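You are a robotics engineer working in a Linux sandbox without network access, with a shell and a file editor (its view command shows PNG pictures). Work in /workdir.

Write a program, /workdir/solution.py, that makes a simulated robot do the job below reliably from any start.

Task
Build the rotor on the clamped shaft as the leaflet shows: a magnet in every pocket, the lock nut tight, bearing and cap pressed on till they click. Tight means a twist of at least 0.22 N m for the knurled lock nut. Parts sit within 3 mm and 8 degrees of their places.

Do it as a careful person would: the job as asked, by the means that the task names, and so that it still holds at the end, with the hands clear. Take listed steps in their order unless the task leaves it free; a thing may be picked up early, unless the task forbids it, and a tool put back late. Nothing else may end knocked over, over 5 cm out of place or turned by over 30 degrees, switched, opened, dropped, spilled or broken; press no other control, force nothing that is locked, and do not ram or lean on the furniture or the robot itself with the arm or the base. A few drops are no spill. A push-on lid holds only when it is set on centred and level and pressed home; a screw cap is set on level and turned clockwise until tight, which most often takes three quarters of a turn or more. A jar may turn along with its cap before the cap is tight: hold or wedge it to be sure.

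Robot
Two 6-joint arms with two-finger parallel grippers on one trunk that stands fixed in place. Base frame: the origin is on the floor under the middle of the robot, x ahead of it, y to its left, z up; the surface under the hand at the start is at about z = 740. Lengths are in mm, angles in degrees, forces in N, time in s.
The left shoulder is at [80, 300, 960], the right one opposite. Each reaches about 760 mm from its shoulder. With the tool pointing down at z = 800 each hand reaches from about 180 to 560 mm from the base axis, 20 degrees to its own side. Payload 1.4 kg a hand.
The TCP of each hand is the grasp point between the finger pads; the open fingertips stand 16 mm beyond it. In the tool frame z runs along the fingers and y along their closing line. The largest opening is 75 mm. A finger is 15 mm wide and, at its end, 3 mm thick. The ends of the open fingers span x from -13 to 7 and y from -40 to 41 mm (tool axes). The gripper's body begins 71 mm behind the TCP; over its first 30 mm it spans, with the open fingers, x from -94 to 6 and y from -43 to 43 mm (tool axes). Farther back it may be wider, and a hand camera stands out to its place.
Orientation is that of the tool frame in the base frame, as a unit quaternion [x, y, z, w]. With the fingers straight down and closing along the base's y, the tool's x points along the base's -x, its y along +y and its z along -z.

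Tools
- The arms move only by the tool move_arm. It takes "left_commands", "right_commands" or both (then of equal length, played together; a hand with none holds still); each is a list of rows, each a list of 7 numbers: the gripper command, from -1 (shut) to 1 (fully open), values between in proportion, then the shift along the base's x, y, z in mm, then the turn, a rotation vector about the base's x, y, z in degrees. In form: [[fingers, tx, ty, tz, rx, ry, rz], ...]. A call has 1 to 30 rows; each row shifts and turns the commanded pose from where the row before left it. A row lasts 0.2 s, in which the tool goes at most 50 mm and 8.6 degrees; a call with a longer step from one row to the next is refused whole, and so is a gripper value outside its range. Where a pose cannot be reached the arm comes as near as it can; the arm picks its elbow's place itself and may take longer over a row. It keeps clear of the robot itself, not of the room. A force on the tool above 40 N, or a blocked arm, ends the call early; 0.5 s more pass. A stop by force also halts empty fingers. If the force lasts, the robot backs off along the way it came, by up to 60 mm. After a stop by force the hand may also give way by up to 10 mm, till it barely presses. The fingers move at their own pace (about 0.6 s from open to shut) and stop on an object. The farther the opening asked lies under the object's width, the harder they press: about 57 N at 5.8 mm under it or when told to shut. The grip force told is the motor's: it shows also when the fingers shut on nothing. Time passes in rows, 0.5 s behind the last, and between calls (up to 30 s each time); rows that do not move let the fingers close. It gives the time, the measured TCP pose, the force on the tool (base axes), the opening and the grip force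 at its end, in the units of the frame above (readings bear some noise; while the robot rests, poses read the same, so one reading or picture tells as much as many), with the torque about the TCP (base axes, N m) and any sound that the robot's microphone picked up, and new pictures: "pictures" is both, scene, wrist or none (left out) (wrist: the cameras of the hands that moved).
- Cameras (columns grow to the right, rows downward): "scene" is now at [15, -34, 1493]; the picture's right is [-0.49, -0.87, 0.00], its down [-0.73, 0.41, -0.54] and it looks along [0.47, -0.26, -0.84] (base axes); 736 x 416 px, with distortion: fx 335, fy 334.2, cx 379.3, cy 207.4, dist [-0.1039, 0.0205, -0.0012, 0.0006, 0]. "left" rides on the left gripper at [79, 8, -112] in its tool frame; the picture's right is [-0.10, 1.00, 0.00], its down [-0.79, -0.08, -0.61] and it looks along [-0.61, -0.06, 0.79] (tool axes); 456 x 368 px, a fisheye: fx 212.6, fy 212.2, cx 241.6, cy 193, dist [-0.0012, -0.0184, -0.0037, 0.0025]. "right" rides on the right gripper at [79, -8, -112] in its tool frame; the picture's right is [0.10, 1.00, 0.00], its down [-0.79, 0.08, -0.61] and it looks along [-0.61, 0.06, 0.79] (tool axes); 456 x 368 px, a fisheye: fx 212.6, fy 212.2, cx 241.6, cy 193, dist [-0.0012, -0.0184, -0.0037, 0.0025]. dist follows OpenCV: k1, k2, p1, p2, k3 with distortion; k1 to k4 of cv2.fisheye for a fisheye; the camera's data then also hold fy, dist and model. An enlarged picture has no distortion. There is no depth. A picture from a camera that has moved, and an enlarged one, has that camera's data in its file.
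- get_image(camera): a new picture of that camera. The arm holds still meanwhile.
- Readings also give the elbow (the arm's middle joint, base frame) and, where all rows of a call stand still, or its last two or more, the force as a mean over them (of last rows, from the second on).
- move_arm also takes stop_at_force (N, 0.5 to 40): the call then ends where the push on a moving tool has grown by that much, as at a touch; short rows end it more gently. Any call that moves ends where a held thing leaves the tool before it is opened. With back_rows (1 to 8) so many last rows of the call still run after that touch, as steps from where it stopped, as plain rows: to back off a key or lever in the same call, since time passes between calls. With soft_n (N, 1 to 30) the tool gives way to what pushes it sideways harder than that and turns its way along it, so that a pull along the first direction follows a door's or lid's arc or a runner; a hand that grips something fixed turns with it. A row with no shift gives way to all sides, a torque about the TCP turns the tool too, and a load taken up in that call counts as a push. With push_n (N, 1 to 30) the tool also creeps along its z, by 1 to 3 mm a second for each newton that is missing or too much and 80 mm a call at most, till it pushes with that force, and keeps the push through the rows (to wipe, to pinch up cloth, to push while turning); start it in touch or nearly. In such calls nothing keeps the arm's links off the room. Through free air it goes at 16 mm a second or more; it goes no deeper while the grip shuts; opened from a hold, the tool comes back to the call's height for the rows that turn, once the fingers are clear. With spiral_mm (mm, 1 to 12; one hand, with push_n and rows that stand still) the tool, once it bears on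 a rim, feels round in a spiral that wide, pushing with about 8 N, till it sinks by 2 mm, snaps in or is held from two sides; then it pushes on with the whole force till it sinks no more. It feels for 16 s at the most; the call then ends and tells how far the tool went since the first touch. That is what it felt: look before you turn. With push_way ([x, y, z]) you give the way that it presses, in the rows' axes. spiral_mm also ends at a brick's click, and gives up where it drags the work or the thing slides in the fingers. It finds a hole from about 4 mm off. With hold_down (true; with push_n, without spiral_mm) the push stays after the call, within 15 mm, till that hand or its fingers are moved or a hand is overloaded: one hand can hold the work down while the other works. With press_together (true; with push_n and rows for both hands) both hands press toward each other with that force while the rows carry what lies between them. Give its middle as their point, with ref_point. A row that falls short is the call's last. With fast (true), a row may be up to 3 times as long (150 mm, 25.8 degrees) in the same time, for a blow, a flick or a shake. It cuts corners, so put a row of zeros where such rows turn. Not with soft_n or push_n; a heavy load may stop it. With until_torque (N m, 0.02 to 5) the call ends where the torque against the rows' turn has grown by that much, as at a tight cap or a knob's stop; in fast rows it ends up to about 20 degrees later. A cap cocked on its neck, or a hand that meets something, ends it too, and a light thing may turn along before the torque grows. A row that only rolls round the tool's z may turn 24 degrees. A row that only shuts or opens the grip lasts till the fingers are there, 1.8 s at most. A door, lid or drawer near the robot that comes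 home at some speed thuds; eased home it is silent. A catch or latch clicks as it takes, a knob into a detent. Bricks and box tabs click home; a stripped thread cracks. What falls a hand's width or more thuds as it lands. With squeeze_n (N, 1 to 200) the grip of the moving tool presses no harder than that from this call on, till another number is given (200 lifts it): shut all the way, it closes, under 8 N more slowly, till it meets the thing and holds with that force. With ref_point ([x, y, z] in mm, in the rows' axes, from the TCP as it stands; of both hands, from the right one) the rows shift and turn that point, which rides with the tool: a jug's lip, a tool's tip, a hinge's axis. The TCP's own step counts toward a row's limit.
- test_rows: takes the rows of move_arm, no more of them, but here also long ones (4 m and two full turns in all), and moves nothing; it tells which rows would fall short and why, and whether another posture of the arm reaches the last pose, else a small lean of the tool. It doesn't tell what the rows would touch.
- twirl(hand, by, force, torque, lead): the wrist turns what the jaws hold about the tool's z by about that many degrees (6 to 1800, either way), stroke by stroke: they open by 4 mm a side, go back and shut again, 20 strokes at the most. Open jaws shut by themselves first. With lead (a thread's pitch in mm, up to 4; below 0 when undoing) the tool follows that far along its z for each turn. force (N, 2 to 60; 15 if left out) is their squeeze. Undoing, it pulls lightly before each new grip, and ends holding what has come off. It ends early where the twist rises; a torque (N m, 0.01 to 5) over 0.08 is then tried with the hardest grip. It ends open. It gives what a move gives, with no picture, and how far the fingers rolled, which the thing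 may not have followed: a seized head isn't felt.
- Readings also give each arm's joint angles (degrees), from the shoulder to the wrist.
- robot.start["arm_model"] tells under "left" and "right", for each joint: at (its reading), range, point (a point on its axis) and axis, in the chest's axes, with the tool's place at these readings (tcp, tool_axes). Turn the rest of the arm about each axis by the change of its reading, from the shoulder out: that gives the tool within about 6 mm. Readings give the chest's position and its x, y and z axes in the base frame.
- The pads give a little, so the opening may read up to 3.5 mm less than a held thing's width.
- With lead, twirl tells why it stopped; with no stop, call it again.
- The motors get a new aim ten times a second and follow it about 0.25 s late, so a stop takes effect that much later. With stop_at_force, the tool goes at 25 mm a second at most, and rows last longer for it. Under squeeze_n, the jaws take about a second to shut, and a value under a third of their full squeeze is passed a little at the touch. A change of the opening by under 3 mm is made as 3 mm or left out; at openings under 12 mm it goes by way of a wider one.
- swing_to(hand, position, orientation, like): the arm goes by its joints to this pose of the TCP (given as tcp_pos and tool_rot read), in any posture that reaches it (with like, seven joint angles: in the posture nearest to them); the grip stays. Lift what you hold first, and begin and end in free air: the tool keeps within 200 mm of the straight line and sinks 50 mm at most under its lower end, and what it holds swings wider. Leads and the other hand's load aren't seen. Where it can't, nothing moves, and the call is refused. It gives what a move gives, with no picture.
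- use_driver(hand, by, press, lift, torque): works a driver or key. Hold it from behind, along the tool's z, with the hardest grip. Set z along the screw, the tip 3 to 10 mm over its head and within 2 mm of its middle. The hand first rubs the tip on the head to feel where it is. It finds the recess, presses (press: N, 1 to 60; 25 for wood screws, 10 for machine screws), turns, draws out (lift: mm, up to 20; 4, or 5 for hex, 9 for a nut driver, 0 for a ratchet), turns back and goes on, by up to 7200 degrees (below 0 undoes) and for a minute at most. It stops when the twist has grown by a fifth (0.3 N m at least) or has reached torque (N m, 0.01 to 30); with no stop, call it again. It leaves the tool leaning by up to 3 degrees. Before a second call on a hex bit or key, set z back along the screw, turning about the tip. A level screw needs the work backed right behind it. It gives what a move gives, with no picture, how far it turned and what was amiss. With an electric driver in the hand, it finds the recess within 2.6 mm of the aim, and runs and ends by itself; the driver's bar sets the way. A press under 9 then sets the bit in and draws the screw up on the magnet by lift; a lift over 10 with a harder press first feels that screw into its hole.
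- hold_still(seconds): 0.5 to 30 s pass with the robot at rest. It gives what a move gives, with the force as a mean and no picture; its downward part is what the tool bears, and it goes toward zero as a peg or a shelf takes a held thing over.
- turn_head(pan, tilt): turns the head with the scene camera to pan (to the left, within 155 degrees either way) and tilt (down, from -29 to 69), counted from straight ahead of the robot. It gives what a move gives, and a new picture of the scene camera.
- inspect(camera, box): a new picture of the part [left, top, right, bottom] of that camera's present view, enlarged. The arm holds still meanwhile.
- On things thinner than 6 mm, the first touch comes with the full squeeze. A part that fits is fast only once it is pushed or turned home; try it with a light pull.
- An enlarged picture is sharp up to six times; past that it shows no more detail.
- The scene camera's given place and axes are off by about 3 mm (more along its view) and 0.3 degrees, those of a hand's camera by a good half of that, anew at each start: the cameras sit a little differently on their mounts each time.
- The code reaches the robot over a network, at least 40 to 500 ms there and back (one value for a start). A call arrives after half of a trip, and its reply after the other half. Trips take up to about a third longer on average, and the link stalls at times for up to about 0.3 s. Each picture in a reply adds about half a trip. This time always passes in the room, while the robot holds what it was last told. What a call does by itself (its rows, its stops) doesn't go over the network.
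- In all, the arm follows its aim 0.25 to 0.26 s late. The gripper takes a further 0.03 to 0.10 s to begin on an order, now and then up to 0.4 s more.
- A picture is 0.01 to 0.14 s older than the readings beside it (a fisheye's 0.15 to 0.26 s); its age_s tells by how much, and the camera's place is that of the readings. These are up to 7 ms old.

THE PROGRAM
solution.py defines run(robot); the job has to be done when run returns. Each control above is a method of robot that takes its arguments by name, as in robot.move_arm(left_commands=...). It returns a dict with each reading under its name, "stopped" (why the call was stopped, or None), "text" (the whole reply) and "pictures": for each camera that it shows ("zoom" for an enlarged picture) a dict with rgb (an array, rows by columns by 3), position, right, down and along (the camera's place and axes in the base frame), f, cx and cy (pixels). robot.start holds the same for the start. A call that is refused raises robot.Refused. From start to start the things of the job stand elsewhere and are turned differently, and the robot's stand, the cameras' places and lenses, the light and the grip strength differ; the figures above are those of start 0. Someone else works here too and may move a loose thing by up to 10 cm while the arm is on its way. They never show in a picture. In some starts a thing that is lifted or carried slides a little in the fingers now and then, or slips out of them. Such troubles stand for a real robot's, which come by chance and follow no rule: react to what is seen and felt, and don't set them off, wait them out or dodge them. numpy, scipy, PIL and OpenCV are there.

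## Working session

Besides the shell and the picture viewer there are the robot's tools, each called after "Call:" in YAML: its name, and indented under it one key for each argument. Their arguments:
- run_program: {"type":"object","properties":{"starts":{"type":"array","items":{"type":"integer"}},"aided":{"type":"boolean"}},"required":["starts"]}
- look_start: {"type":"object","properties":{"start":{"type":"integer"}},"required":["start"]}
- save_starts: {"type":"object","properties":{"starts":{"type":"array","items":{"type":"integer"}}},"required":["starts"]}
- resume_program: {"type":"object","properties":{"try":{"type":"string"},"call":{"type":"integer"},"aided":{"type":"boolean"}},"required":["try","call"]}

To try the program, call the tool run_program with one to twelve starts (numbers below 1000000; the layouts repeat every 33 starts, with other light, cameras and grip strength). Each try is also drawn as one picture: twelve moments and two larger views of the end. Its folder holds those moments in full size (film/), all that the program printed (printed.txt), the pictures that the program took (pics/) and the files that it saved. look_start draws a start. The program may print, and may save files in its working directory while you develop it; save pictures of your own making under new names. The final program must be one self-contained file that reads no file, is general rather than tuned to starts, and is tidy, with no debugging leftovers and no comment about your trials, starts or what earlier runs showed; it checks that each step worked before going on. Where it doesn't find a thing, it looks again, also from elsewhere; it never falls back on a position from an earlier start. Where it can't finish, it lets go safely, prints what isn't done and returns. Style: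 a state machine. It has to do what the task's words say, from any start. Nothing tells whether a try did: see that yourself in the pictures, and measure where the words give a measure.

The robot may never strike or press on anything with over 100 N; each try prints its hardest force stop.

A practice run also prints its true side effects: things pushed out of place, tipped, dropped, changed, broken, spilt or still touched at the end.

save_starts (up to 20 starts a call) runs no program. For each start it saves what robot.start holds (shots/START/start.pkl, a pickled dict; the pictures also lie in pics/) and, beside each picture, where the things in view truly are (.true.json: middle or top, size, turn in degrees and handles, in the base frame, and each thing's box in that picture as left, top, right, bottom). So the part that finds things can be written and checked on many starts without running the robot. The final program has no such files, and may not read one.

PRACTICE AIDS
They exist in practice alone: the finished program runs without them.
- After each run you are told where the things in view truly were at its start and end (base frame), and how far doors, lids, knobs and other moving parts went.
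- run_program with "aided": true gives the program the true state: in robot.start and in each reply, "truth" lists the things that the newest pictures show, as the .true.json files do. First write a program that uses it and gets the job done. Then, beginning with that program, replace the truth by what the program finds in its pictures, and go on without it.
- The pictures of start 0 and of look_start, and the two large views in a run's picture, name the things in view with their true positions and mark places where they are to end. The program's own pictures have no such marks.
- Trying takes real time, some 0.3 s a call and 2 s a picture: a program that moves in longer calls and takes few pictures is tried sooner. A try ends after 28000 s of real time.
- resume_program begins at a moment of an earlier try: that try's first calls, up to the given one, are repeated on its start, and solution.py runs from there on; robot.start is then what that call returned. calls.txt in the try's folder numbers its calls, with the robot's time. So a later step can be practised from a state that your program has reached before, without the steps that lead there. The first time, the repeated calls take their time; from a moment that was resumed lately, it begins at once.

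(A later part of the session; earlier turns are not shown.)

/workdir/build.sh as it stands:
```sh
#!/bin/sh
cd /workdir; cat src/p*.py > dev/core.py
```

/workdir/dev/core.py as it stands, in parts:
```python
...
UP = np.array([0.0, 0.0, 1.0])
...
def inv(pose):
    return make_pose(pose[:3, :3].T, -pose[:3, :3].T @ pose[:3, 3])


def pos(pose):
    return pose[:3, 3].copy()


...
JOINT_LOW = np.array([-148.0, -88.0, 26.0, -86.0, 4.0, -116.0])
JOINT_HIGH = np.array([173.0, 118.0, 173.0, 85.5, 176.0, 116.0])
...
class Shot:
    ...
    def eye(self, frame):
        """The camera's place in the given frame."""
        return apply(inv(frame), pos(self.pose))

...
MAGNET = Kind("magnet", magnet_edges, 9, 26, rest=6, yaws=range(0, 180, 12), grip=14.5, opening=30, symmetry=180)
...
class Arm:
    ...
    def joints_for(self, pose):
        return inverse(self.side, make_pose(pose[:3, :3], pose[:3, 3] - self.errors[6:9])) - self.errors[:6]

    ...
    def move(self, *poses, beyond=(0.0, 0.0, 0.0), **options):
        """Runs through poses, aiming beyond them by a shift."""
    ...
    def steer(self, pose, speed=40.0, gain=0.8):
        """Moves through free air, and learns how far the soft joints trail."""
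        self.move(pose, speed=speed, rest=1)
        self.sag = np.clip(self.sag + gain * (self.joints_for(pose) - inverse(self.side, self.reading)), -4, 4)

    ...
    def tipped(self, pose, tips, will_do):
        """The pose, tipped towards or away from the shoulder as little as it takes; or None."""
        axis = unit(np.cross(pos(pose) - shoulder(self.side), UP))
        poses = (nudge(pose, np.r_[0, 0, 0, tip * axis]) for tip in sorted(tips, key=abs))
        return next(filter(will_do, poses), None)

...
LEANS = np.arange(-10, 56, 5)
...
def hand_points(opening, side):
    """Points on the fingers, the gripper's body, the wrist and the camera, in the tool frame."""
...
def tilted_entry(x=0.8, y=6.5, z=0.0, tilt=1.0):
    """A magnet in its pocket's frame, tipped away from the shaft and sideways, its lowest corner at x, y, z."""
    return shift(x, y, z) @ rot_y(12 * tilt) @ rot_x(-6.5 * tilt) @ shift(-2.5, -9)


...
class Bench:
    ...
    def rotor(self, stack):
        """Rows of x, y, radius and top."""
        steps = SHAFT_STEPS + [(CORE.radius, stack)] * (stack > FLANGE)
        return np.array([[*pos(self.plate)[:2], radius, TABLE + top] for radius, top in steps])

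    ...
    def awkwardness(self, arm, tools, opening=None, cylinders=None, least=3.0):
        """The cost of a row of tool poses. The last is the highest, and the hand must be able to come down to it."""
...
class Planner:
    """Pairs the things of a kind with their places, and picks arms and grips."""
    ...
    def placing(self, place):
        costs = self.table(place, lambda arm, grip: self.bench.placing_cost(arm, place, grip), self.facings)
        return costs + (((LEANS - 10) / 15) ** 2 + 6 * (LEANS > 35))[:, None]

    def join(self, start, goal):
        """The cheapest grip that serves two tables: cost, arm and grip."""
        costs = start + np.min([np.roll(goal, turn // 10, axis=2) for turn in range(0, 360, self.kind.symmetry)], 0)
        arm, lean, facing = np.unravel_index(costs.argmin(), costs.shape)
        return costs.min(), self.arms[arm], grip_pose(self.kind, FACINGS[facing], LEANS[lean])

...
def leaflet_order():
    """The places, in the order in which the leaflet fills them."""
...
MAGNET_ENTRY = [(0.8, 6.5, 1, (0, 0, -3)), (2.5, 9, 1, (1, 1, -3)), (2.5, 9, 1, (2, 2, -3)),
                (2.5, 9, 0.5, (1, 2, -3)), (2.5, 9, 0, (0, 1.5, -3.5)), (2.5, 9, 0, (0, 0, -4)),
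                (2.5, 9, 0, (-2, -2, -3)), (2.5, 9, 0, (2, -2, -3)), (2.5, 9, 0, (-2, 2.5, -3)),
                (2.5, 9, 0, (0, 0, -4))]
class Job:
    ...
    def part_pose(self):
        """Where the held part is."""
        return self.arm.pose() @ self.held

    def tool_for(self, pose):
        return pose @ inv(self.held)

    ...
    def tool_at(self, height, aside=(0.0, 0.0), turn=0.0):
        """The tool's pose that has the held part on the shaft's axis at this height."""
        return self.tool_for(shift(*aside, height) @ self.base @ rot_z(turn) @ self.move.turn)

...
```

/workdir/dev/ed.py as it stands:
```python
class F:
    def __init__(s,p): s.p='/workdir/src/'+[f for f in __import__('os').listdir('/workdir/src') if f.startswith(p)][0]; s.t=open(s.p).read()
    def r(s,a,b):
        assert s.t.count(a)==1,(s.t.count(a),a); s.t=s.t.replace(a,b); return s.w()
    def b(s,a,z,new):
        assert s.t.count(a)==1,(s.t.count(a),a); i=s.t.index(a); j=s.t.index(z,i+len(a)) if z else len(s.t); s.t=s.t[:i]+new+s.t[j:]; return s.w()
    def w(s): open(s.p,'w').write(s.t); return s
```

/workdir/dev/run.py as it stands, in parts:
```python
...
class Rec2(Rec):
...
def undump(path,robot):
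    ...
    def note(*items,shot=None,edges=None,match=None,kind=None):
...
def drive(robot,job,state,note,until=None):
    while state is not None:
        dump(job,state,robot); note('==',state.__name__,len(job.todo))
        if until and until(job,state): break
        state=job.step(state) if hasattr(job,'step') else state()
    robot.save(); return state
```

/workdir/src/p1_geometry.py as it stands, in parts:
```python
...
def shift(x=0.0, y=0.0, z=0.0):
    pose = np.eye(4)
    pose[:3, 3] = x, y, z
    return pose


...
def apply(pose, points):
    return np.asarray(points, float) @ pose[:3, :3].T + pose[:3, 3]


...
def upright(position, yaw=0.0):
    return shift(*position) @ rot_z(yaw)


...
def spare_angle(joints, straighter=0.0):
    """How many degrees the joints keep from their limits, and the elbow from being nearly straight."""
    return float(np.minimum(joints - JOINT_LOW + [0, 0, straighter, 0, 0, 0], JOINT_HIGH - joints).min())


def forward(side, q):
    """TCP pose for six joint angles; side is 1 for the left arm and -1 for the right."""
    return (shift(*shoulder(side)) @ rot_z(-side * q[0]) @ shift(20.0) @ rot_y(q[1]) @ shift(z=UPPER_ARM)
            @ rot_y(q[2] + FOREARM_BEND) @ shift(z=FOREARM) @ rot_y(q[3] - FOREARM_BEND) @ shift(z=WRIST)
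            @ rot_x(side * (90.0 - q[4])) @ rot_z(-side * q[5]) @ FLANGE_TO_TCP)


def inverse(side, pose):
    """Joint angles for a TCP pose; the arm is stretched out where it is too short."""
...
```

View /tmp/m.png

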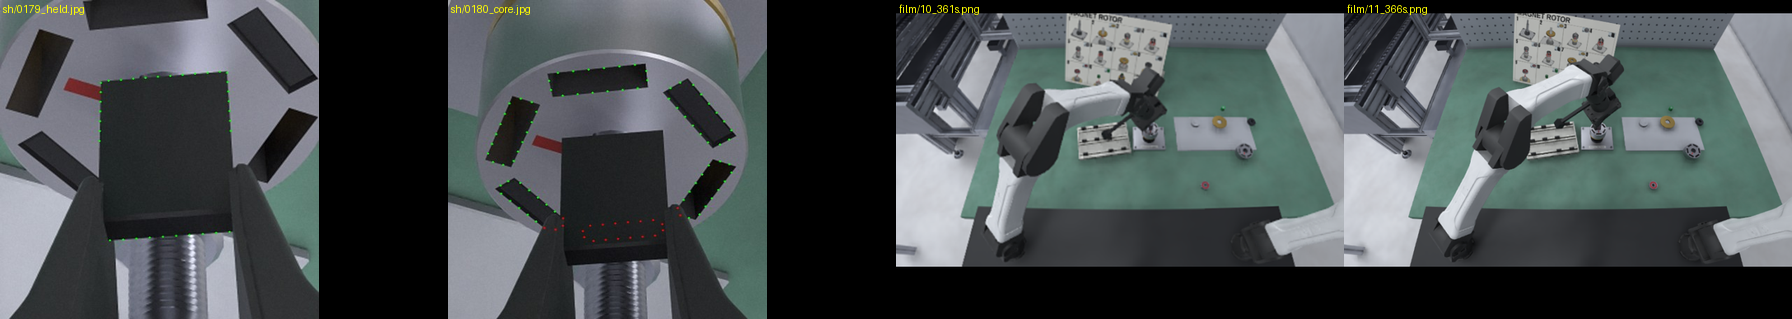

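```bash
cd /workdir; cd dev; python3 - <<'E'
from ed import F
f=F('p5')
f.b('GIVE = 2.8','ERROR_SIZES =','''STIFFNESS = np.array([1500.0, 1500.0, 1500.0, 175.0, 175.0, 175.0])  # N mm a degree
''')
f.b('    def move(self, *poses, beyond','    def steer(','''    def move(self, *poses, lead=0.0, **options):
        """Runs through poses; the joints are aimed lead degrees beyond them."""
        commands = []
        for pose in poses:
            aim = self.joints_for(pose) + self.sag + lead
            command = self.tipped(forward(self.side, aim), range(-12, 13),
                                  lambda other: spare_angle(inverse(self.side, other), 6) > 0)
            commands.append(forward(self.side, np.clip(aim, JOINT_LOW, JOINT_HIGH)) if command is None else command)
        return self.drive(commands, **options)

    def press(self, pose, point, force, **options):
        """Makes the soft joints push with a force at a point of the tool frame, where the tool is held at pose."""
        joints = self.joints_for(pose)
        ends = [apply(forward(self.side, joints + change), point) for change in np.vstack([np.eye(6), -np.eye(6)])]
        torques = np.degrees((np.array(ends[:6]) - ends[6:]) / 2 @ force)
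        return self.move(pose, lead=torques / STIFFNESS, speed=25.0, **options)

''')
f=F('p7')
f.r("arm.press(self.tool_at(seat), -force * UP, rest=1)","arm.press(self.tool_at(seat), pos(self.held), -force * UP, rest=1)")
f.b("MAGNET_ENTRY = [","\n\nclass Job",'''MAGNET_ENTRY = [(1.8, 7.5, 1, (0.5, 0.5, -2.5)), (2.5, 9, 1, (1.5, 1.5, -3)), (2.5, 9, 1, (2, 2.5, -3)),
                (2.5, 9, 0.5, (1, 2.5, -3)), (2.5, 9, 0, (0, 1.5, -3.5)), (2.5, 9, 0, (0, 0, -4)),
                (2.5, 9, 0, (-2, -2, -3)), (2.5, 9, 0, (2, -2, -3)), (2.5, 9, 0, (-2, 2.5, -3)),
                (2.5, 9, 0, (0, 0, -4))]
''')
f.b('''            for x, y, tilt, force in MAGNET_ENTRY:''','''                note("push"''','''            arm.move(self.tool_for(pocket @ tilted_entry(z=-2.5) @ turn), speed=15.0)
            corner = apply(inv(pocket) @ self.part_pose() @ inv(turn), [2.5, 9, 0])
            note("push", 1, 0, corner)
            for x, y, tilt, force in MAGNET_ENTRY:
                arm.press(self.tool_for(pocket @ tilted_entry(x, y, min(corner[2], -1), tilt) @ turn),
                          apply(self.held @ inv(turn), [2.5 * tilt, 9 * tilt, 0]), pocket[:3, :3] @ force)
                corner = apply(inv(pocket) @ self.part_pose() @ inv(turn), [2.5, 9, 0])
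''')
f=F('p6')
f.r('''def hand_points(opening, side):
    """Points on the fingers, the gripper's body, the wrist and the camera, in the tool frame."""
    points = []
    for z in (16, 10, 4, -2, -8, -15, -22, -30, -40, -50, -60, -75, -95):
''','''def hand_points(opening, side):
    """Points on the fingers, the gripper's body, the wrist and the camera, in the tool frame."""
    points, spacing = [], 4 if opening < 20 else 12
    for z in np.r_[np.arange(16, -61, -0.4 * spacing - 2), -75, -95]:
''')
f.r("2 + int((6.5 - rear) / 12))","2 + int((6.5 - rear) / spacing))")
f.r('''            tools = [seat @ station @ grip for station in (shift(z=-12), tilted_entry(), shift(z=22))]
            return self.awkwardness(arm, tools, 18, self.rotor(place.stack), -1.0)''','''            stations = shift(z=-10), tilted_entry(2.5, 9, -4, 0.5), tilted_entry(2.5, 9, -2), shift(z=22)
            return self.awkwardness(arm, [seat @ station @ grip for station in stations], 18,
                                    self.rotor(place.stack), 1.0)''')
E
cd /workdir; ./build.sh; cd dev; cat t_plan.py | head -30; cat > t_pk.py <<'E'
from run import *
import time
for n in (0,1,2,3,5,10):
    job,_=undump('/workdir/runs/041_start5/st/132.pkl',None); b=job.bench
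    b.plate=upright([{0:505,1:405,2:455,3:505,5:455,10:405}[n],{0:-80,1:-130,2:-30,3:-130,5:-80,10:-30}[n],740],180)
    pl=Planner(b,job.arms,MAGNET); out=[]
    for p in leaflet_order():
        if p.kind is MAGNET:
            c=pl.placing(p); out.append(''.join('LR'[a]+'%d-%d '%(LEANS[np.isfinite(c[a]).any(1)].min(),LEANS[np.isfinite(c[a]).any(1)].max()) for a in (0,1) if np.isfinite(c[a]).any())+'(%.0f)'%c.min())
    print(pos(b.plate)[:2],' | '.join(out))
E
time python3 t_pk.py
```

```text
import sys,glob; sys.path.insert(0,'/workdir/dev')
from run import *
import core
from multiprocessing import Pool
K={k.name:k for k in (CORE,DISC,NUT,BEARING,CAP)}
class R: start=pickle.load(open('/workdir/shots/14/start.pkl','rb'))
def lay(n):
    d,plate,things,tray=pickle.load(open('/workdir/dev/lay/%d.pkl'%n,'rb')); s=Shot(*pickle.load(open(d,'rb')))
    H=Head(None); H.overview=lambda:s; H.survey(); b=Bench(H,plate)
    b.things=[Thing(K[k],P) for k,P in things]+[Thing(MAGNET,tray@shift(*x)) for x in TRAY_SLOTS]
    b.fixtures=[[*apply(tray,x)[:2],38,TABLE+14] for x in TRAY_SLOTS]
    return b,[Arm(R,1),Arm(R,-1)]
def desc(m): return '%s%s%d:%.0f'%('>' if m.relay else '',m.arm.name[0].upper(),round(np.degrees(np.arccos(-m.grip[2,2]))),m.cost)
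def one(n):
    t=time.time(); b,arms=lay(n); todo=leaflet_order(); out='%d'%n
    for k in (CORE,DISC,NUT,BEARING,CAP,MAGNET):
        out+=' |'+k.name[:2]
        if k is MAGNET: b.things=[x for x in b.things if x.kind not in(DISC,)]; b.stack=75
        for m in sorted(Planner(b,arms,k).moves(todo),key=lambda m:todo.index(m.place)): out+=' '+desc(m)
    return out+' (%.0fs)'%(time.time()-t)
if __name__=='__main__':
  for l in Pool(2).map(one,[int(x) for x in sys.argv[1:]] or [0,1,2,3,4,5,6,7,8,9,10,14]): print(l)
[505. -80.] L30-55 R20-55 (3) | R20-55 (3) | (inf) | (inf) | R25-25 (3) | L25-55 (3) | L30-55 R10-55 (2) | R10-55 (2) | L50-55 (15) | L45-55 R35-55 (4) | R25-55 (3) | L25-55 (3)
[ 405. -130.] L20-55 R20-55 (3) | R20-55 (3) | R-10-25 (1) | R10-25 (2) | L40-55 R0-25 (1) | L20-55 R-10-35 (1) | L25-55 R-10-55 (2) | R-10-55 (2) | L40-55 R-10-55 (2) | L35-55 R10-55 (2) | L45-55 R5-55 (1) | L20-55 R-10-45 (1)
[455. -30.] L20-55 R20-55 (3) | R20-55 (3) | (inf) | L25-25 (3) | L-10-45 R20-25 (3) | L20-55 R0-25 (3) | L10-55 R5-55 (2) | R5-55 (2) | L35-55 (4) | L25-55 R30-55 (3) | R25-55 (2) | L10-55 R-10--5 (2)
[ 505. -130.] L40-55 R20-55 (3) | R20-55 (3) | (inf) | R25-25 (5) | R15-25 (2) | L30-55 R-10-50 (3) | L45-55 R5-55 (2) | R5-55 (2) | L55-55 (20) | R30-55 (3) | R20-55 (2) | L35-55 R-10-40 (4)
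[455. -80.] L20-55 R20-55 (3) | R20-55 (3) | R15-25 (8) | R20-25 (3) | R15-25 (2) | L20-55 R-10-35 (2) | L20-55 R0-55 (2) | R0-55 (2) | L40-55 (12) | L35-55 R25-55 (2) | R15-55 (2) | L20-55 R-10-35 (2)
[405. -30.] L20-55 R20-55 (3) | L25-25 R20-55 (3) | L25-25 R-10-30 (3) | L10-25 R20-25 (2) | L-10-55 R10-25 (1) | L20-55 R-10-25 (1) | L0-55 R0-55 (2) | L30-55 R0-55 (2) | L25-55 R-10-20 (2) | L15-55 R20-55 (2) | L-10-55 R15-55 (2) | L5-55 R-10-55 (2)
real	0m8.476s
user	0m6.842s
sys	0m1.751s
```

```bash
cd /workdir && wc -l src/* && cat build.sh && ls dev runs | tail -80
```

```text
  141 src/p1_geometry.py
  211 src/p2_vision.py
  171 src/p3_parts.py
   99 src/p4_head.py
  208 src/p5_arm.py
  255 src/p6_bench.py
  471 src/p7_job.py
 1556 total
#!/bin/sh
cd /workdir; cat src/p*.py > dev/core.py
s14_c.pkl
s14_d.pkl
t_bundle.py
t_d2.py
t_dim.py
t_dim2.py
t_fr.py
t_held.py
t_k.py
t_ov.py
t_ov2.py
t_parts.py
t_pk.py
t_pl2.py
t_plan.py
t_plate.py
t_see.py
t_tr.py
vis.py

runs:
001_start0
003_start14
004_start14
005_start14
006_start14
006_start47
007_start14
008_start0
008_start1
008_start2
008_start3
008_start4
008_start5
008_start6
008_start7
008_start8
008_start9
009_start10
009_start14
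010_start14
011_start14
012_start14
013_start14
014_start14
015_start14
016_start14
017_start14
018_start14
019_start14
020_start14
021_start14
022_start14
023_start14
024_start14
025_start14
026_start14
027_start14
028_start14
029_start14
030_start14
031_start14
032_start14
033_start14
034_start14
035_start14
036_start14
037_start14
038_start14
039_start14
040_start14
041_start0
041_start1
041_start2
041_start4
041_start5
041_start6
042_start5
043_start5
044_start5
```

```bash
cd /workdir && cat src/p1_geometry* src/p2_vision* src/p3_parts*
```

```text
import math
from functools import lru_cache

import cv2
import numpy as np
from scipy.optimize import least_squares, linear_sum_assignment
from scipy.spatial.transform import Rotation

# ------------------------------------------------------------------ geometry
# Lengths are in mm and angles in degrees. Poses are 4 x 4 matrices.

UP = np.array([0.0, 0.0, 1.0])


def unit(v):
    return np.asarray(v, float) / (np.linalg.norm(v) + 1e-12)


def wrap(angle):
    return (angle + 180.0) % 360.0 - 180.0


def heading(v):
    return float(np.degrees(np.arctan2(v[1], v[0])))


def shift(x=0.0, y=0.0, z=0.0):
    pose = np.eye(4)
    pose[:3, 3] = x, y, z
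    return pose


def _about(i, j, angle):
    pose = np.eye(4)
    c, s = np.cos(np.radians(angle)), np.sin(np.radians(angle))
    pose[i, i], pose[i, j], pose[j, i], pose[j, j] = c, -s, s, c
    return pose


def rot_x(angle):
    return _about(1, 2, angle)


def rot_y(angle):
    return _about(2, 0, angle)


def rot_z(angle):
    return _about(0, 1, angle)


def make_pose(rotation, position):
    pose = np.eye(4)
    pose[:3, :3], pose[:3, 3] = rotation, position
    return pose


def inv(pose):
    return make_pose(pose[:3, :3].T, -pose[:3, :3].T @ pose[:3, 3])


def pos(pose):
    return pose[:3, 3].copy()


def apply(pose, points):
    return np.asarray(points, float) @ pose[:3, :3].T + pose[:3, 3]


def yaw_of(pose):
    return heading(pose[:3, 0])


def tilt_of(pose):
    return float(np.degrees(np.arccos(np.clip(pose[2, 2], -1, 1))))


def upright(position, yaw=0.0):
    return shift(*position) @ rot_z(yaw)


def nudge(pose, step):
    """The pose shifted by step[:3] and turned about its origin by the rotation vector step[3:]."""
    turn = cv2.Rodrigues(np.radians(np.asarray(step[3:6], float)))[0]
    return make_pose(turn @ pose[:3, :3], pose[:3, 3] + step[:3])


def step_between(a, b):
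    """The step that nudges pose a onto pose b."""
    turn = Rotation.from_matrix(b[:3, :3] @ a[:3, :3].T).as_rotvec(degrees=True)
    return np.r_[b[:3, 3] - a[:3, 3], turn]


def raised(pose, height):
    return shift(z=height) @ pose


def tool_pose(position, facing, lean=0.0):
    """Fingers down and tipped by lean towards the heading facing; the hand camera trails behind."""
    return shift(*position) @ rot_z(facing) @ rot_y(180.0 - lean)


# ---------------------------------------------------------------- kinematics

UPPER_ARM, FOREARM, FOREARM_BEND, WRIST = 264.0, 252.25, -13.76, 74.0
FLANGE_TO_TCP = shift(44.0, 0.0, 166.2)
JOINT_LOW = np.array([-148.0, -88.0, 26.0, -86.0, 4.0, -116.0])
JOINT_HIGH = np.array([173.0, 118.0, 173.0, 85.5, 176.0, 116.0])


def shoulder(side):
    return np.array([60.0, 300.0 * side, 960.0])


def spare_angle(joints, straighter=0.0):
    """How many degrees the joints keep from their limits, and the elbow from being nearly straight."""
    return float(np.minimum(joints - JOINT_LOW + [0, 0, straighter, 0, 0, 0], JOINT_HIGH - joints).min())


def forward(side, q):
    """TCP pose for six joint angles; side is 1 for the left arm and -1 for the right."""
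    return (shift(*shoulder(side)) @ rot_z(-side * q[0]) @ shift(20.0) @ rot_y(q[1]) @ shift(z=UPPER_ARM)
            @ rot_y(q[2] + FOREARM_BEND) @ shift(z=FOREARM) @ rot_y(q[3] - FOREARM_BEND) @ shift(z=WRIST)
            @ rot_x(side * (90.0 - q[4])) @ rot_z(-side * q[5]) @ FLANGE_TO_TCP)


def inverse(side, pose):
    """Joint angles for a TCP pose; the arm is stretched out where it is too short."""
    x, y, z = (pose[:3, 3] - pose[:3, :3] @ FLANGE_TO_TCP[:3, 3] - shoulder(side)).tolist()
    pan = math.atan2(y, x)
    ahead = math.cos(pan) * pose[0, 2] + math.sin(pan) * pose[1, 2]
    aside = (math.cos(pan) * pose[1, :3] - math.sin(pan) * pose[0, :3]).tolist()
    pitch = math.atan2(ahead, pose[2, 2]) % math.tau
    swing, roll = math.asin(min(max(aside[2], -1.0), 1.0)), math.atan2(aside[0], aside[1])
    out, up = math.hypot(x, y) - 20.0 - WRIST * math.sin(pitch), z - WRIST * math.cos(pitch)
    bend = math.acos(min(max((out ** 2 + up ** 2 - UPPER_ARM ** 2 - FOREARM ** 2) / (2 * UPPER_ARM * FOREARM), -1), 1))
    lift = math.atan2(out, up) - math.atan2(FOREARM * math.sin(bend), UPPER_ARM + FOREARM * math.cos(bend))
    elbow = bend - math.radians(FOREARM_BEND)
    return np.degrees([-side * pan, lift, elbow, pitch - lift - elbow, math.pi / 2 + side * swing, -side * roll])


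# -------------------------------------------------------------------- vision
# A model is an array of edge points, one a row: position, tangent, outward
# direction, the colour channel that shows the edge, and the sign of that
# channel's change going outward (0 for either).

BRIGHT, GREEN, RED, YELLOW, ANY = range(5)
CHANNEL_MIX = np.float32([[0, 0, 0, 1], [-1.75, 2.5, -0.75, 0], [1.5, -1.5, 0, 0], [0.6, 0.6, -1.2, 0]]).T


def line(a, b, out, channel, sign, count=8, trim=0.1):
    a, b = np.array(a, float), np.array(b, float)
    points = a + np.linspace(trim, 1 - trim, count)[:, None] * (b - a)
    return np.c_[points, np.tile(np.r_[unit(b - a), out, channel, sign], (count, 1))]


def ring(radius, z, channel, sign, count=36, arc=(0.0, 360.0)):
    angle = np.radians(arc[0] + (np.arange(count) + 0.5) / count * (arc[1] - arc[0]))
    c, s, o = np.cos(angle), np.sin(angle), np.zeros(count)
    return np.c_[radius * c, radius * s, o + z, -s, c, o, c, s, o, o + channel, o + sign]


def rectangle(half_x, half_y, z, channel, sign, spacing=3.0):
    sides = []
    for k, (a, b) in enumerate([(half_x, half_y), (half_y, half_x)] * 2):
        edge = line([a, -b, z], [a, b, z], [1, 0, 0], channel, sign, max(2, round(2 * b / spacing)), min(0.3, 1 / b))
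        sides.append(placed(rot_z(90 * k), edge))
    return np.vstack(sides)


def flanks(radius, low, high, eye, channel=ANY, sign=0, count=8):
    """The two lines that bound an upright cylinder as seen from eye."""
    half = np.degrees(np.arccos(min(radius / (np.hypot(eye[0], eye[1]) + 1e-9), 1.0)))
    edge = line([radius, 0, low], [radius, 0, high], [1, 0, 0], channel, sign, count, 0.0)
    return np.vstack([placed(rot_z(heading(eye) + way * half), edge) for way in (1, -1)])


def placed(pose, edges):
    turn = pose[:3, :3].T
    return np.c_[edges[:, :3] @ turn + pose[:3, 3], edges[:, 3:6] @ turn, edges[:, 6:9] @ turn, edges[:, 9:]]


def camera_pose(picture):
    u, _, v = np.linalg.svd(np.array([picture["right"], picture["down"], picture["along"]], float).T)
    return make_pose(u @ v, picture["position"])


def lens_pixels(picture, points):
    """Where points, given in the camera's frame, show in a picture of any of the lens models."""
    points = np.atleast_2d(points)
    x, y = points[:, 0] / np.maximum(points[:, 2], 1e-3), points[:, 1] / np.maximum(points[:, 2], 1e-3)
    r = np.hypot(x, y) + 1e-12
    if picture.get("model") == "fisheye":
        angle = np.arctan(r)
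        scale = angle * (1 + sum(k * angle ** (2 * i + 2) for i, k in enumerate(picture["dist"]))) / r
    elif "dist" in picture:
        scale = 1 + picture["dist"][0] * r ** 2 + picture["dist"][1] * r ** 4
    else:
        scale = 1.0
    return np.c_[picture["f"] * x * scale + picture["cx"], picture["f"] * y * scale + picture["cy"]]


class Shot:
    """An undistorted picture, with the pose of its camera."""

    def __init__(self, picture, pose):
        self.rgb, self.f, self.cx, self.cy = picture["rgb"], picture["f"], picture["cx"], picture["cy"]
        self.pose = pose
        self.height, self.width = self.rgb.shape[:2]
        smooth = cv2.GaussianBlur(self.rgb.astype(np.float32), (0, 0), 0.7)
        self.levels = np.dstack([smooth + 12, smooth.mean(2) + 25])
        self.channels = np.log(self.levels) @ CHANNEL_MIX
        self._slopes = {}

    def eye(self, frame):
        """The camera's place in the given frame."""
        return apply(inv(frame), pos(self.pose))

    def pixels(self, points):
        local = (np.atleast_2d(points) - self.pose[:3, 3]) @ self.pose[:3, :3]
        return self.f * local[:, :2] / local[:, 2:] + [self.cx, self.cy]

    def ray(self, pixel):
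        return unit(self.pose[:3, :3] @ [(pixel[0] - self.cx) / self.f, (pixel[1] - self.cy) / self.f, 1.0])

    def on_level(self, pixel, z):
        ray = self.ray(pixel)
        return pos(self.pose) + ray * (z - self.pose[2, 3]) / ray[2]

    def scale(self, point):
        """Pixels a millimetre at that point."""
        return self.f / apply(inv(self.pose), point)[2]

    def inside(self, pixels, margin=2):
        return ((pixels > margin) & (pixels < [self.width - 1 - margin, self.height - 1 - margin])).all(1)

    def sample(self, points):
        at = self.pixels(points).astype(np.float32)[None]
        return cv2.remap(self.channels, at[..., 0], at[..., 1], cv2.INTER_LINEAR, borderMode=cv2.BORDER_REPLICATE)[0]

    def project(self, edges):
        """Pixels and outward normals of edge points."""
        at = self.pixels(edges[:, :3])
        along = self.pixels(edges[:, :3] + 0.05 * edges[:, 3:6]) - at
        out = self.pixels(edges[:, :3] + 0.05 * edges[:, 6:9]) - at
        normal = np.c_[along[:, 1], -along[:, 0]] / (np.linalg.norm(along, axis=1)[:, None] + 1e-12)
        return at, normal * np.where((normal * out).sum(1) < 0, -1, 1)[:, None]

    def slopes(self, blur):
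        if blur not in self._slopes:
            soft = cv2.GaussianBlur(self.channels, (0, 0), blur)
            dx, dy = cv2.Sobel(soft, -1, 1, 0) * blur / 8, cv2.Sobel(soft, -1, 0, 1) * blur / 8
            size = np.hypot(dx, dy) + 0.05
            self._slopes[blur] = (dx / size).transpose(2, 0, 1).copy(), (dy / size).transpose(2, 0, 1).copy()
        return self._slopes[blur]

    def votes(self, edges, reach, blur):
        """How well the edges match at each shift within reach (pixels): scores, x shifts, y shifts."""
        dx, dy = self.slopes(blur)
        stride = max(1, int(blur / 1.2))
        offsets = [np.arange(-int(r / stride), int(r / stride) + 1) * stride for r in np.broadcast_to(reach, 2)]
        score = np.zeros((len(offsets[1]), len(offsets[0])), np.float32)
        at, normals = self.project(edges)
        for (x, y), (nx, ny), (channel, sign) in zip(np.round(at).astype(int), normals.tolist(),
                                                     edges[:, 9:].astype(int).tolist()):
            i0, i1 = np.searchsorted(offsets[0], [-x, self.width - x])
            j0, j1 = np.searchsorted(offsets[1], [-y, self.height - y])
            if i1 > i0 and j1 > j0:
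                part = (BRIGHT if channel == ANY else channel,
                        slice(y + offsets[1][j0], y + offsets[1][j1 - 1] + 1, stride),
                        slice(x + offsets[0][i0], x + offsets[0][i1 - 1] + 1, stride))
                match = dx[part] * nx + dy[part] * ny
                score[j0:j1, i0:i1] += match * sign if sign else np.abs(match) - 0.2
        return score / len(edges), offsets[0], offsets[1]

    def probe(self, edges, reach, floor=0.02):
        """The picture's edge nearest to each model point along its normal: pixels, normals, weights."""
        at, normal = self.project(edges)
        offsets = np.arange(-reach - 1, reach + 1.01, 0.5)
        across = np.c_[-normal[:, 1], normal[:, 0]]
        profile = 0
        for aside in (-1.2, 0.0, 1.2):
            xy = (at[:, None] + offsets[None, :, None] * normal[:, None] + aside * across[:, None]).astype(np.float32)
            profile = profile + cv2.remap(self.levels, xy[..., 0], xy[..., 1], cv2.INTER_LINEAR,
                                          borderMode=cv2.BORDER_REPLICATE) / 3
        slopes = (profile[:, 4:] - profile[:, :-4]) / (2 * profile.mean(1, keepdims=True)) @ CHANNEL_MIX
        offsets = offsets[2:-2]
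        rows, channel, sign = np.arange(len(at)), edges[:, 9].astype(int), edges[:, 10:]
        slope = slopes[rows, :, np.minimum(channel, YELLOW)]
        slope = np.where(sign == 0, np.abs(slope), slope * sign)
        slope = np.where((channel == ANY)[:, None], np.linalg.norm(slopes[..., :2], axis=2), slope)
        middle = slope[:, 1:-1]
        peaks = (middle >= slope[:, :-2]) & (middle > slope[:, 2:]) & (middle > floor)
        merit = peaks * middle * np.exp(-0.5 * (offsets[1:-1] / (0.7 * reach)) ** 2)
        best = merit.argmax(1) + 1
        a, b, c = slope[rows, best - 1], slope[rows, best], slope[rows, best + 1]
        offset = offsets[best] + 0.5 * np.clip(0.5 * (a - c) / np.minimum(a - 2 * b + c, -1e-9), -1, 1)
        weight = peaks.any(1) * self.inside(at) * np.minimum(b / (3 * floor), 1)
        return at + offset[:, None] * normal, normal, weight


class Match:
    """A fitted pose, the share of the model's points that lie on edges, and the spread of the six unknowns."""

    def __init__(self, pose, share, spread, hits=None):
        self.pose, self.share, self.spread, self.hits = pose, share, spread, hits


def fit(shot, edges, pose, sigma, reaches=(6, 4, 3, 2, 2), prior=None, slack=0.15):
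    """Fits a model's pose to a shot.

    sigma is how far the pose may be from prior, along and about its own axes; slack is how rough the edges are.
    """
    near = max(1.3, slack * shot.scale(pos(pose)))
    prior = pose if prior is None else prior
    stiffness = np.diag(1 / np.asarray(sigma, float) ** 2)
    state = step_between(np.eye(4), inv(prior) @ pose)

    def pose_at(x):
        return prior @ nudge(np.eye(4), x)

    for reach in reaches:
        found, normal, trust = shot.probe(placed(pose_at(state), edges), max(reach, math.ceil(near)))

        def misses(x):
            return ((shot.pixels(apply(pose_at(x), edges[:, :3])) - found) * normal).sum(1)

        miss = misses(state)
        jacobian = np.stack([(misses(state + 1e-3 * e) - miss) / 1e-3 for e in np.eye(6)], 1)
        change = np.zeros(6)
        for _ in range(6):
            weight = trust / (1 + ((miss + jacobian @ change) / max(0.55 * near, 0.3 * reach)) ** 2) ** 2
            normal_matrix = (jacobian * weight[:, None]).T @ jacobian + stiffness
            change = -np.linalg.solve(normal_matrix, jacobian.T @ (weight * miss) + stiffness @ state)
        state = state + change
        hits = (trust > 0) & (np.abs(miss + jacobian @ change) < near)
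    return Match(pose_at(state), hits.mean(), np.sqrt(np.diag(np.linalg.inv(normal_matrix))), hits)


def search(shot, edges, pose, reach, blur=2.0, count=1, apart=20):
    """Slides the model over the shot, level with pose. Gives the best places as (score, pose)."""
    score, xs, ys = shot.votes(placed(pose, edges), reach, blur)
    middle = apply(pose, edges[:, :3].mean(0))
    found = []
    for _ in range(count):
        j, i = np.unravel_index(score.argmax(), score.shape)
        moved = shot.on_level(shot.pixels(middle)[0] + [xs[i], ys[j]], middle[2])
        found.append((float(score[j, i]), shift(*(moved - middle)) @ pose))
        score[np.hypot(xs[None] - xs[i], ys[:, None] - ys[j]) < apart] = -1.0
    return found


# --------------------------------------------------------------------- parts
# A part's frame has its origin in the middle of its underside and z up.

TABLE = 740.0
POCKET_RADIUS = 22.3
TRAY_SLOTS = np.array([[x, y, 0.0] for x in (-55, 0, 55) for y in (-69, -23, 23, 69)])


def outline(radius, low, high, eye, channel, sign, count=14):
    """The silhouette of an upright cylinder."""
    near = heading(eye)
    return np.vstack([ring(radius, high, channel, sign, count, (near + 95, near + 265)),
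                      ring(radius, low, channel, sign, count, (near - 80, near + 80)),
                      flanks(radius, low + 1, high - 1, eye, channel, sign, max(1, int((high - low) / 4)))])


def box_outline(half, eye, low=0.0, channel=BRIGHT, spacing=2.0):
    """The silhouette of a box that stands on its underside, above the height low."""
    half = np.array(half, float)
    seen = np.sign(eye - half * UP) * (np.abs(eye - half * UP) > half)
    edges = []
    for k, (i, j) in enumerate([(1, 2), (0, 2), (0, 1)]):
        for a, b in [(1, 1), (1, -1), (-1, 1), (-1, -1)]:
            if (seen[i] == a) != (seen[j] == b):
                out = a * np.eye(3)[i] + b * np.eye(3)[j]
                middle, reach = (out + UP) * half, half * np.eye(3)[k]
                edges.append(line(middle - reach, middle + reach, unit(out), channel, 1,
                                  int(2 * half[k] / spacing) + 1, 0.5 / half[k]))
    edges = np.vstack(edges)
    return edges[edges[:, 2] >= low - 1e-6]


def collar_edges(eye):
    return outline(23.8, 10, 22, eye, BRIGHT, 1, 10)


def plate_outline(eye):
    return np.vstack([rectangle(49.5, 59.5, 9, GREEN, 1, 8.0), collar_edges(eye)])


def plate_edges(eye):
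    sockets = [placed(shift(41 * a, 51 * b), ring(2.1, 13, BRIGHT, 1, 12)) for a in (1, -1) for b in (1, -1)]
    return np.vstack(sockets + [rectangle(48.6, 58.6, 10, BRIGHT, 0, 8.0),
                                placed(shift(39), rectangle(4.5, 31.2, 10, BRIGHT, 0, 6.0))])


def pocket_edges(index):
    return placed(rot_z(60 * index) @ shift(POCKET_RADIUS), rectangle(2.8, 9.35, 26, BRIGHT, 1))


def core_edges(eye):
    return np.vstack([pocket_edges(k) for k in range(6)])


def disc_edges(eye):
    return np.vstack([outline(28.5, 0.4, 4.6, eye, YELLOW, -1), ring(9.7, 5, ANY, 0, 16)])


def nut_edges(eye):
    edges = outline(15.6, 0, 12, eye, BRIGHT, 1)
    edges[edges[:, 2] == 12, 9:] = ANY, 0
    return np.vstack([edges, ring(6.55, 12, BRIGHT, 1, 16)])


def bearing_edges(eye):
    return np.vstack([ring(12.4, 8.5, RED, -1, 24), ring(7.35, 8.5, RED, 1, 16),
                      outline(15, 0.5, 8.5, eye, ANY, 0, 6)])


def cap_edges(eye):
    return np.vstack([outline(7.95, 0, 14.3, eye, GREEN, -1), ring(4, 15, GREEN, 1, 12)])


def magnet_edges(eye, low=8.0):
    """A magnet's silhouette; its long edges are chamfered."""
    edges = box_outline([2.5, 9, 13], eye, low)
    edges[np.abs(edges[:, 4]) > 0.9, 0] *= 1.8 / 2.5
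    return edges


def tray_edges(eye):
    return box_outline([67, 93.5, 7], eye, channel=GREEN, spacing=12.0)


class Kind:
    """A kind of part: its look and size, the height at which it usually rests, and how it is gripped.

    yaws are the turns that look different; a part may be put down turned by any multiple of symmetry.
    grip is the height of the fingertips over its underside.
    """

    def __init__(self, name, edges, radius, height, rest=0, yaws=(0,), grip=0, opening=75, symmetry=10):
        self.name, self.edges, self.radius, self.height, self.rest = name, edges, radius, height, rest
        self.yaws, self.grip, self.opening, self.symmetry = yaws, grip, opening, symmetry


COLLAR = Kind("collar", collar_edges, 24, 22)
PLATE = Kind("plate", plate_outline, 75, 10, yaws=range(0, 180, 5))
TRAY = Kind("tray", tray_edges, 67, 14, yaws=range(0, 180, 4))
DISC = Kind("disc", disc_edges, 28.5, 5, rest=17, grip=-3, opening=68)
CORE = Kind("core", core_edges, 29, 26, yaws=range(0, 60, 6), grip=10, opening=68, symmetry=360)
MAGNET = Kind("magnet", magnet_edges, 9, 26, rest=6, yaws=range(0, 180, 12), grip=14.5, opening=30, symmetry=180)
NUT = Kind("nut", nut_edges, 15.7, 12, grip=2.5, opening=44)
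BEARING = Kind("bearing", bearing_edges, 15, 9, grip=1.5, opening=42)
CAP = Kind("cap", cap_edges, 8, 15, grip=4, opening=28)


def candidates(shot, kind, poses, reach, blur, count=1):
    """The best places for a part within reach (mm) of any of the poses, as (score, pose)."""
    scale = shot.scale(pos(poses[0]))
    found = []
    for pose in poses:
        found += search(shot, kind.edges(shot.eye(pose)), pose, np.multiply(reach, scale), blur, count,
                        kind.radius * scale)
    return strongest(found, 1.6 * kind.radius)[:count]


def strongest(found, apart):
    kept = []
    for score, pose in sorted(found, key=lambda item: -item[0]):
        if all(np.linalg.norm(pos(pose) - pos(other)) > apart for _, other in kept):
            kept.append((score, pose))
    return kept


def find_plate(shot, guess, reach, yaws, sigma):
    """Fits the shaft's plate: first its outline, then its bolts and label."""
    best = None
    for _, pose in candidates(shot, PLATE, [guess @ rot_z(yaw) for yaw in yaws], reach, 3.0):
        rough = fit(shot, plate_outline(shot.eye(pose)), pose, sigma, (14, 10, 7, 5, 3)).pose
        for start in [rough @ shift(z=z) @ rot_z(turn) for turn in (0, 180) for z in (0, -2, 2)]:
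            match = fit(shot, plate_edges(None), start, sigma, (5, 4, 3, 2, 2))
            if best is None or match.share > best.share:
                best = match
    return best


def refit(shot, kind, pose, sigma, prior=None, edges=None):
    """Fits a part that is known to a few pixels. A round part keeps its yaw."""
    sigma = [*sigma[:5], sigma[5] if len(kind.yaws) > 1 else 1e-3]
    edges = kind.edges(shot.eye(pose)) if edges is None else edges
    return fit(shot, edges, pose, sigma, (10, 7, 5, 3, 2, 2), prior, 0.55 if kind is NUT else 0.2)


def turned_to_mark(shot, core):
    """The core's pose, turned by sixths so that its x points along the red mark."""
    turns = [core @ rot_z(60 * k) for k in range(6)]
    return max(turns, key=lambda pose: shot.sample(apply(pose, [[x, 0, 26] for x in (11, 13, 15)]))[:, RED].sum())


def darkness(shot, magnet):
    """How much darker a magnet's place shows than what lies around it."""
    inner = shot.sample(apply(magnet, [[0, y, z] for y in (-6, 0, 6) for z in (14, 18, 22)]))[:, BRIGHT]
    return np.median(shot.sample(apply(magnet, ring(20, 14, ANY, 0)[:, :3]))[:, BRIGHT]) - np.percentile(inner, 80)


def find_part(shot, kind, guess, reach, rise=3.0):
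    """Finds a part that rests within reach of guess, level or tilted over the board's edge."""
    turns = (-8, 0, 8) if kind is MAGNET else kind.yaws
    level = upright(pos(guess), yaw_of(guess))
    _, pose = candidates(shot, kind, [level @ rot_z(turn) for turn in turns], reach, 2.5)[0]
    match = refit(shot, kind, pose, [5, 5, rise, 0.5, 0.5, 5])
    if kind not in (DISC, MAGNET):
        tilted = refit(shot, kind, match.pose, [5, 5, rise, 5, 5, 5])
        if tilt_of(tilted.pose) > 3.5 and tilted.share >= match.share:
            match = tilted
    if kind is CORE:
        match.pose = turned_to_mark(shot, match.pose)
    return match
```

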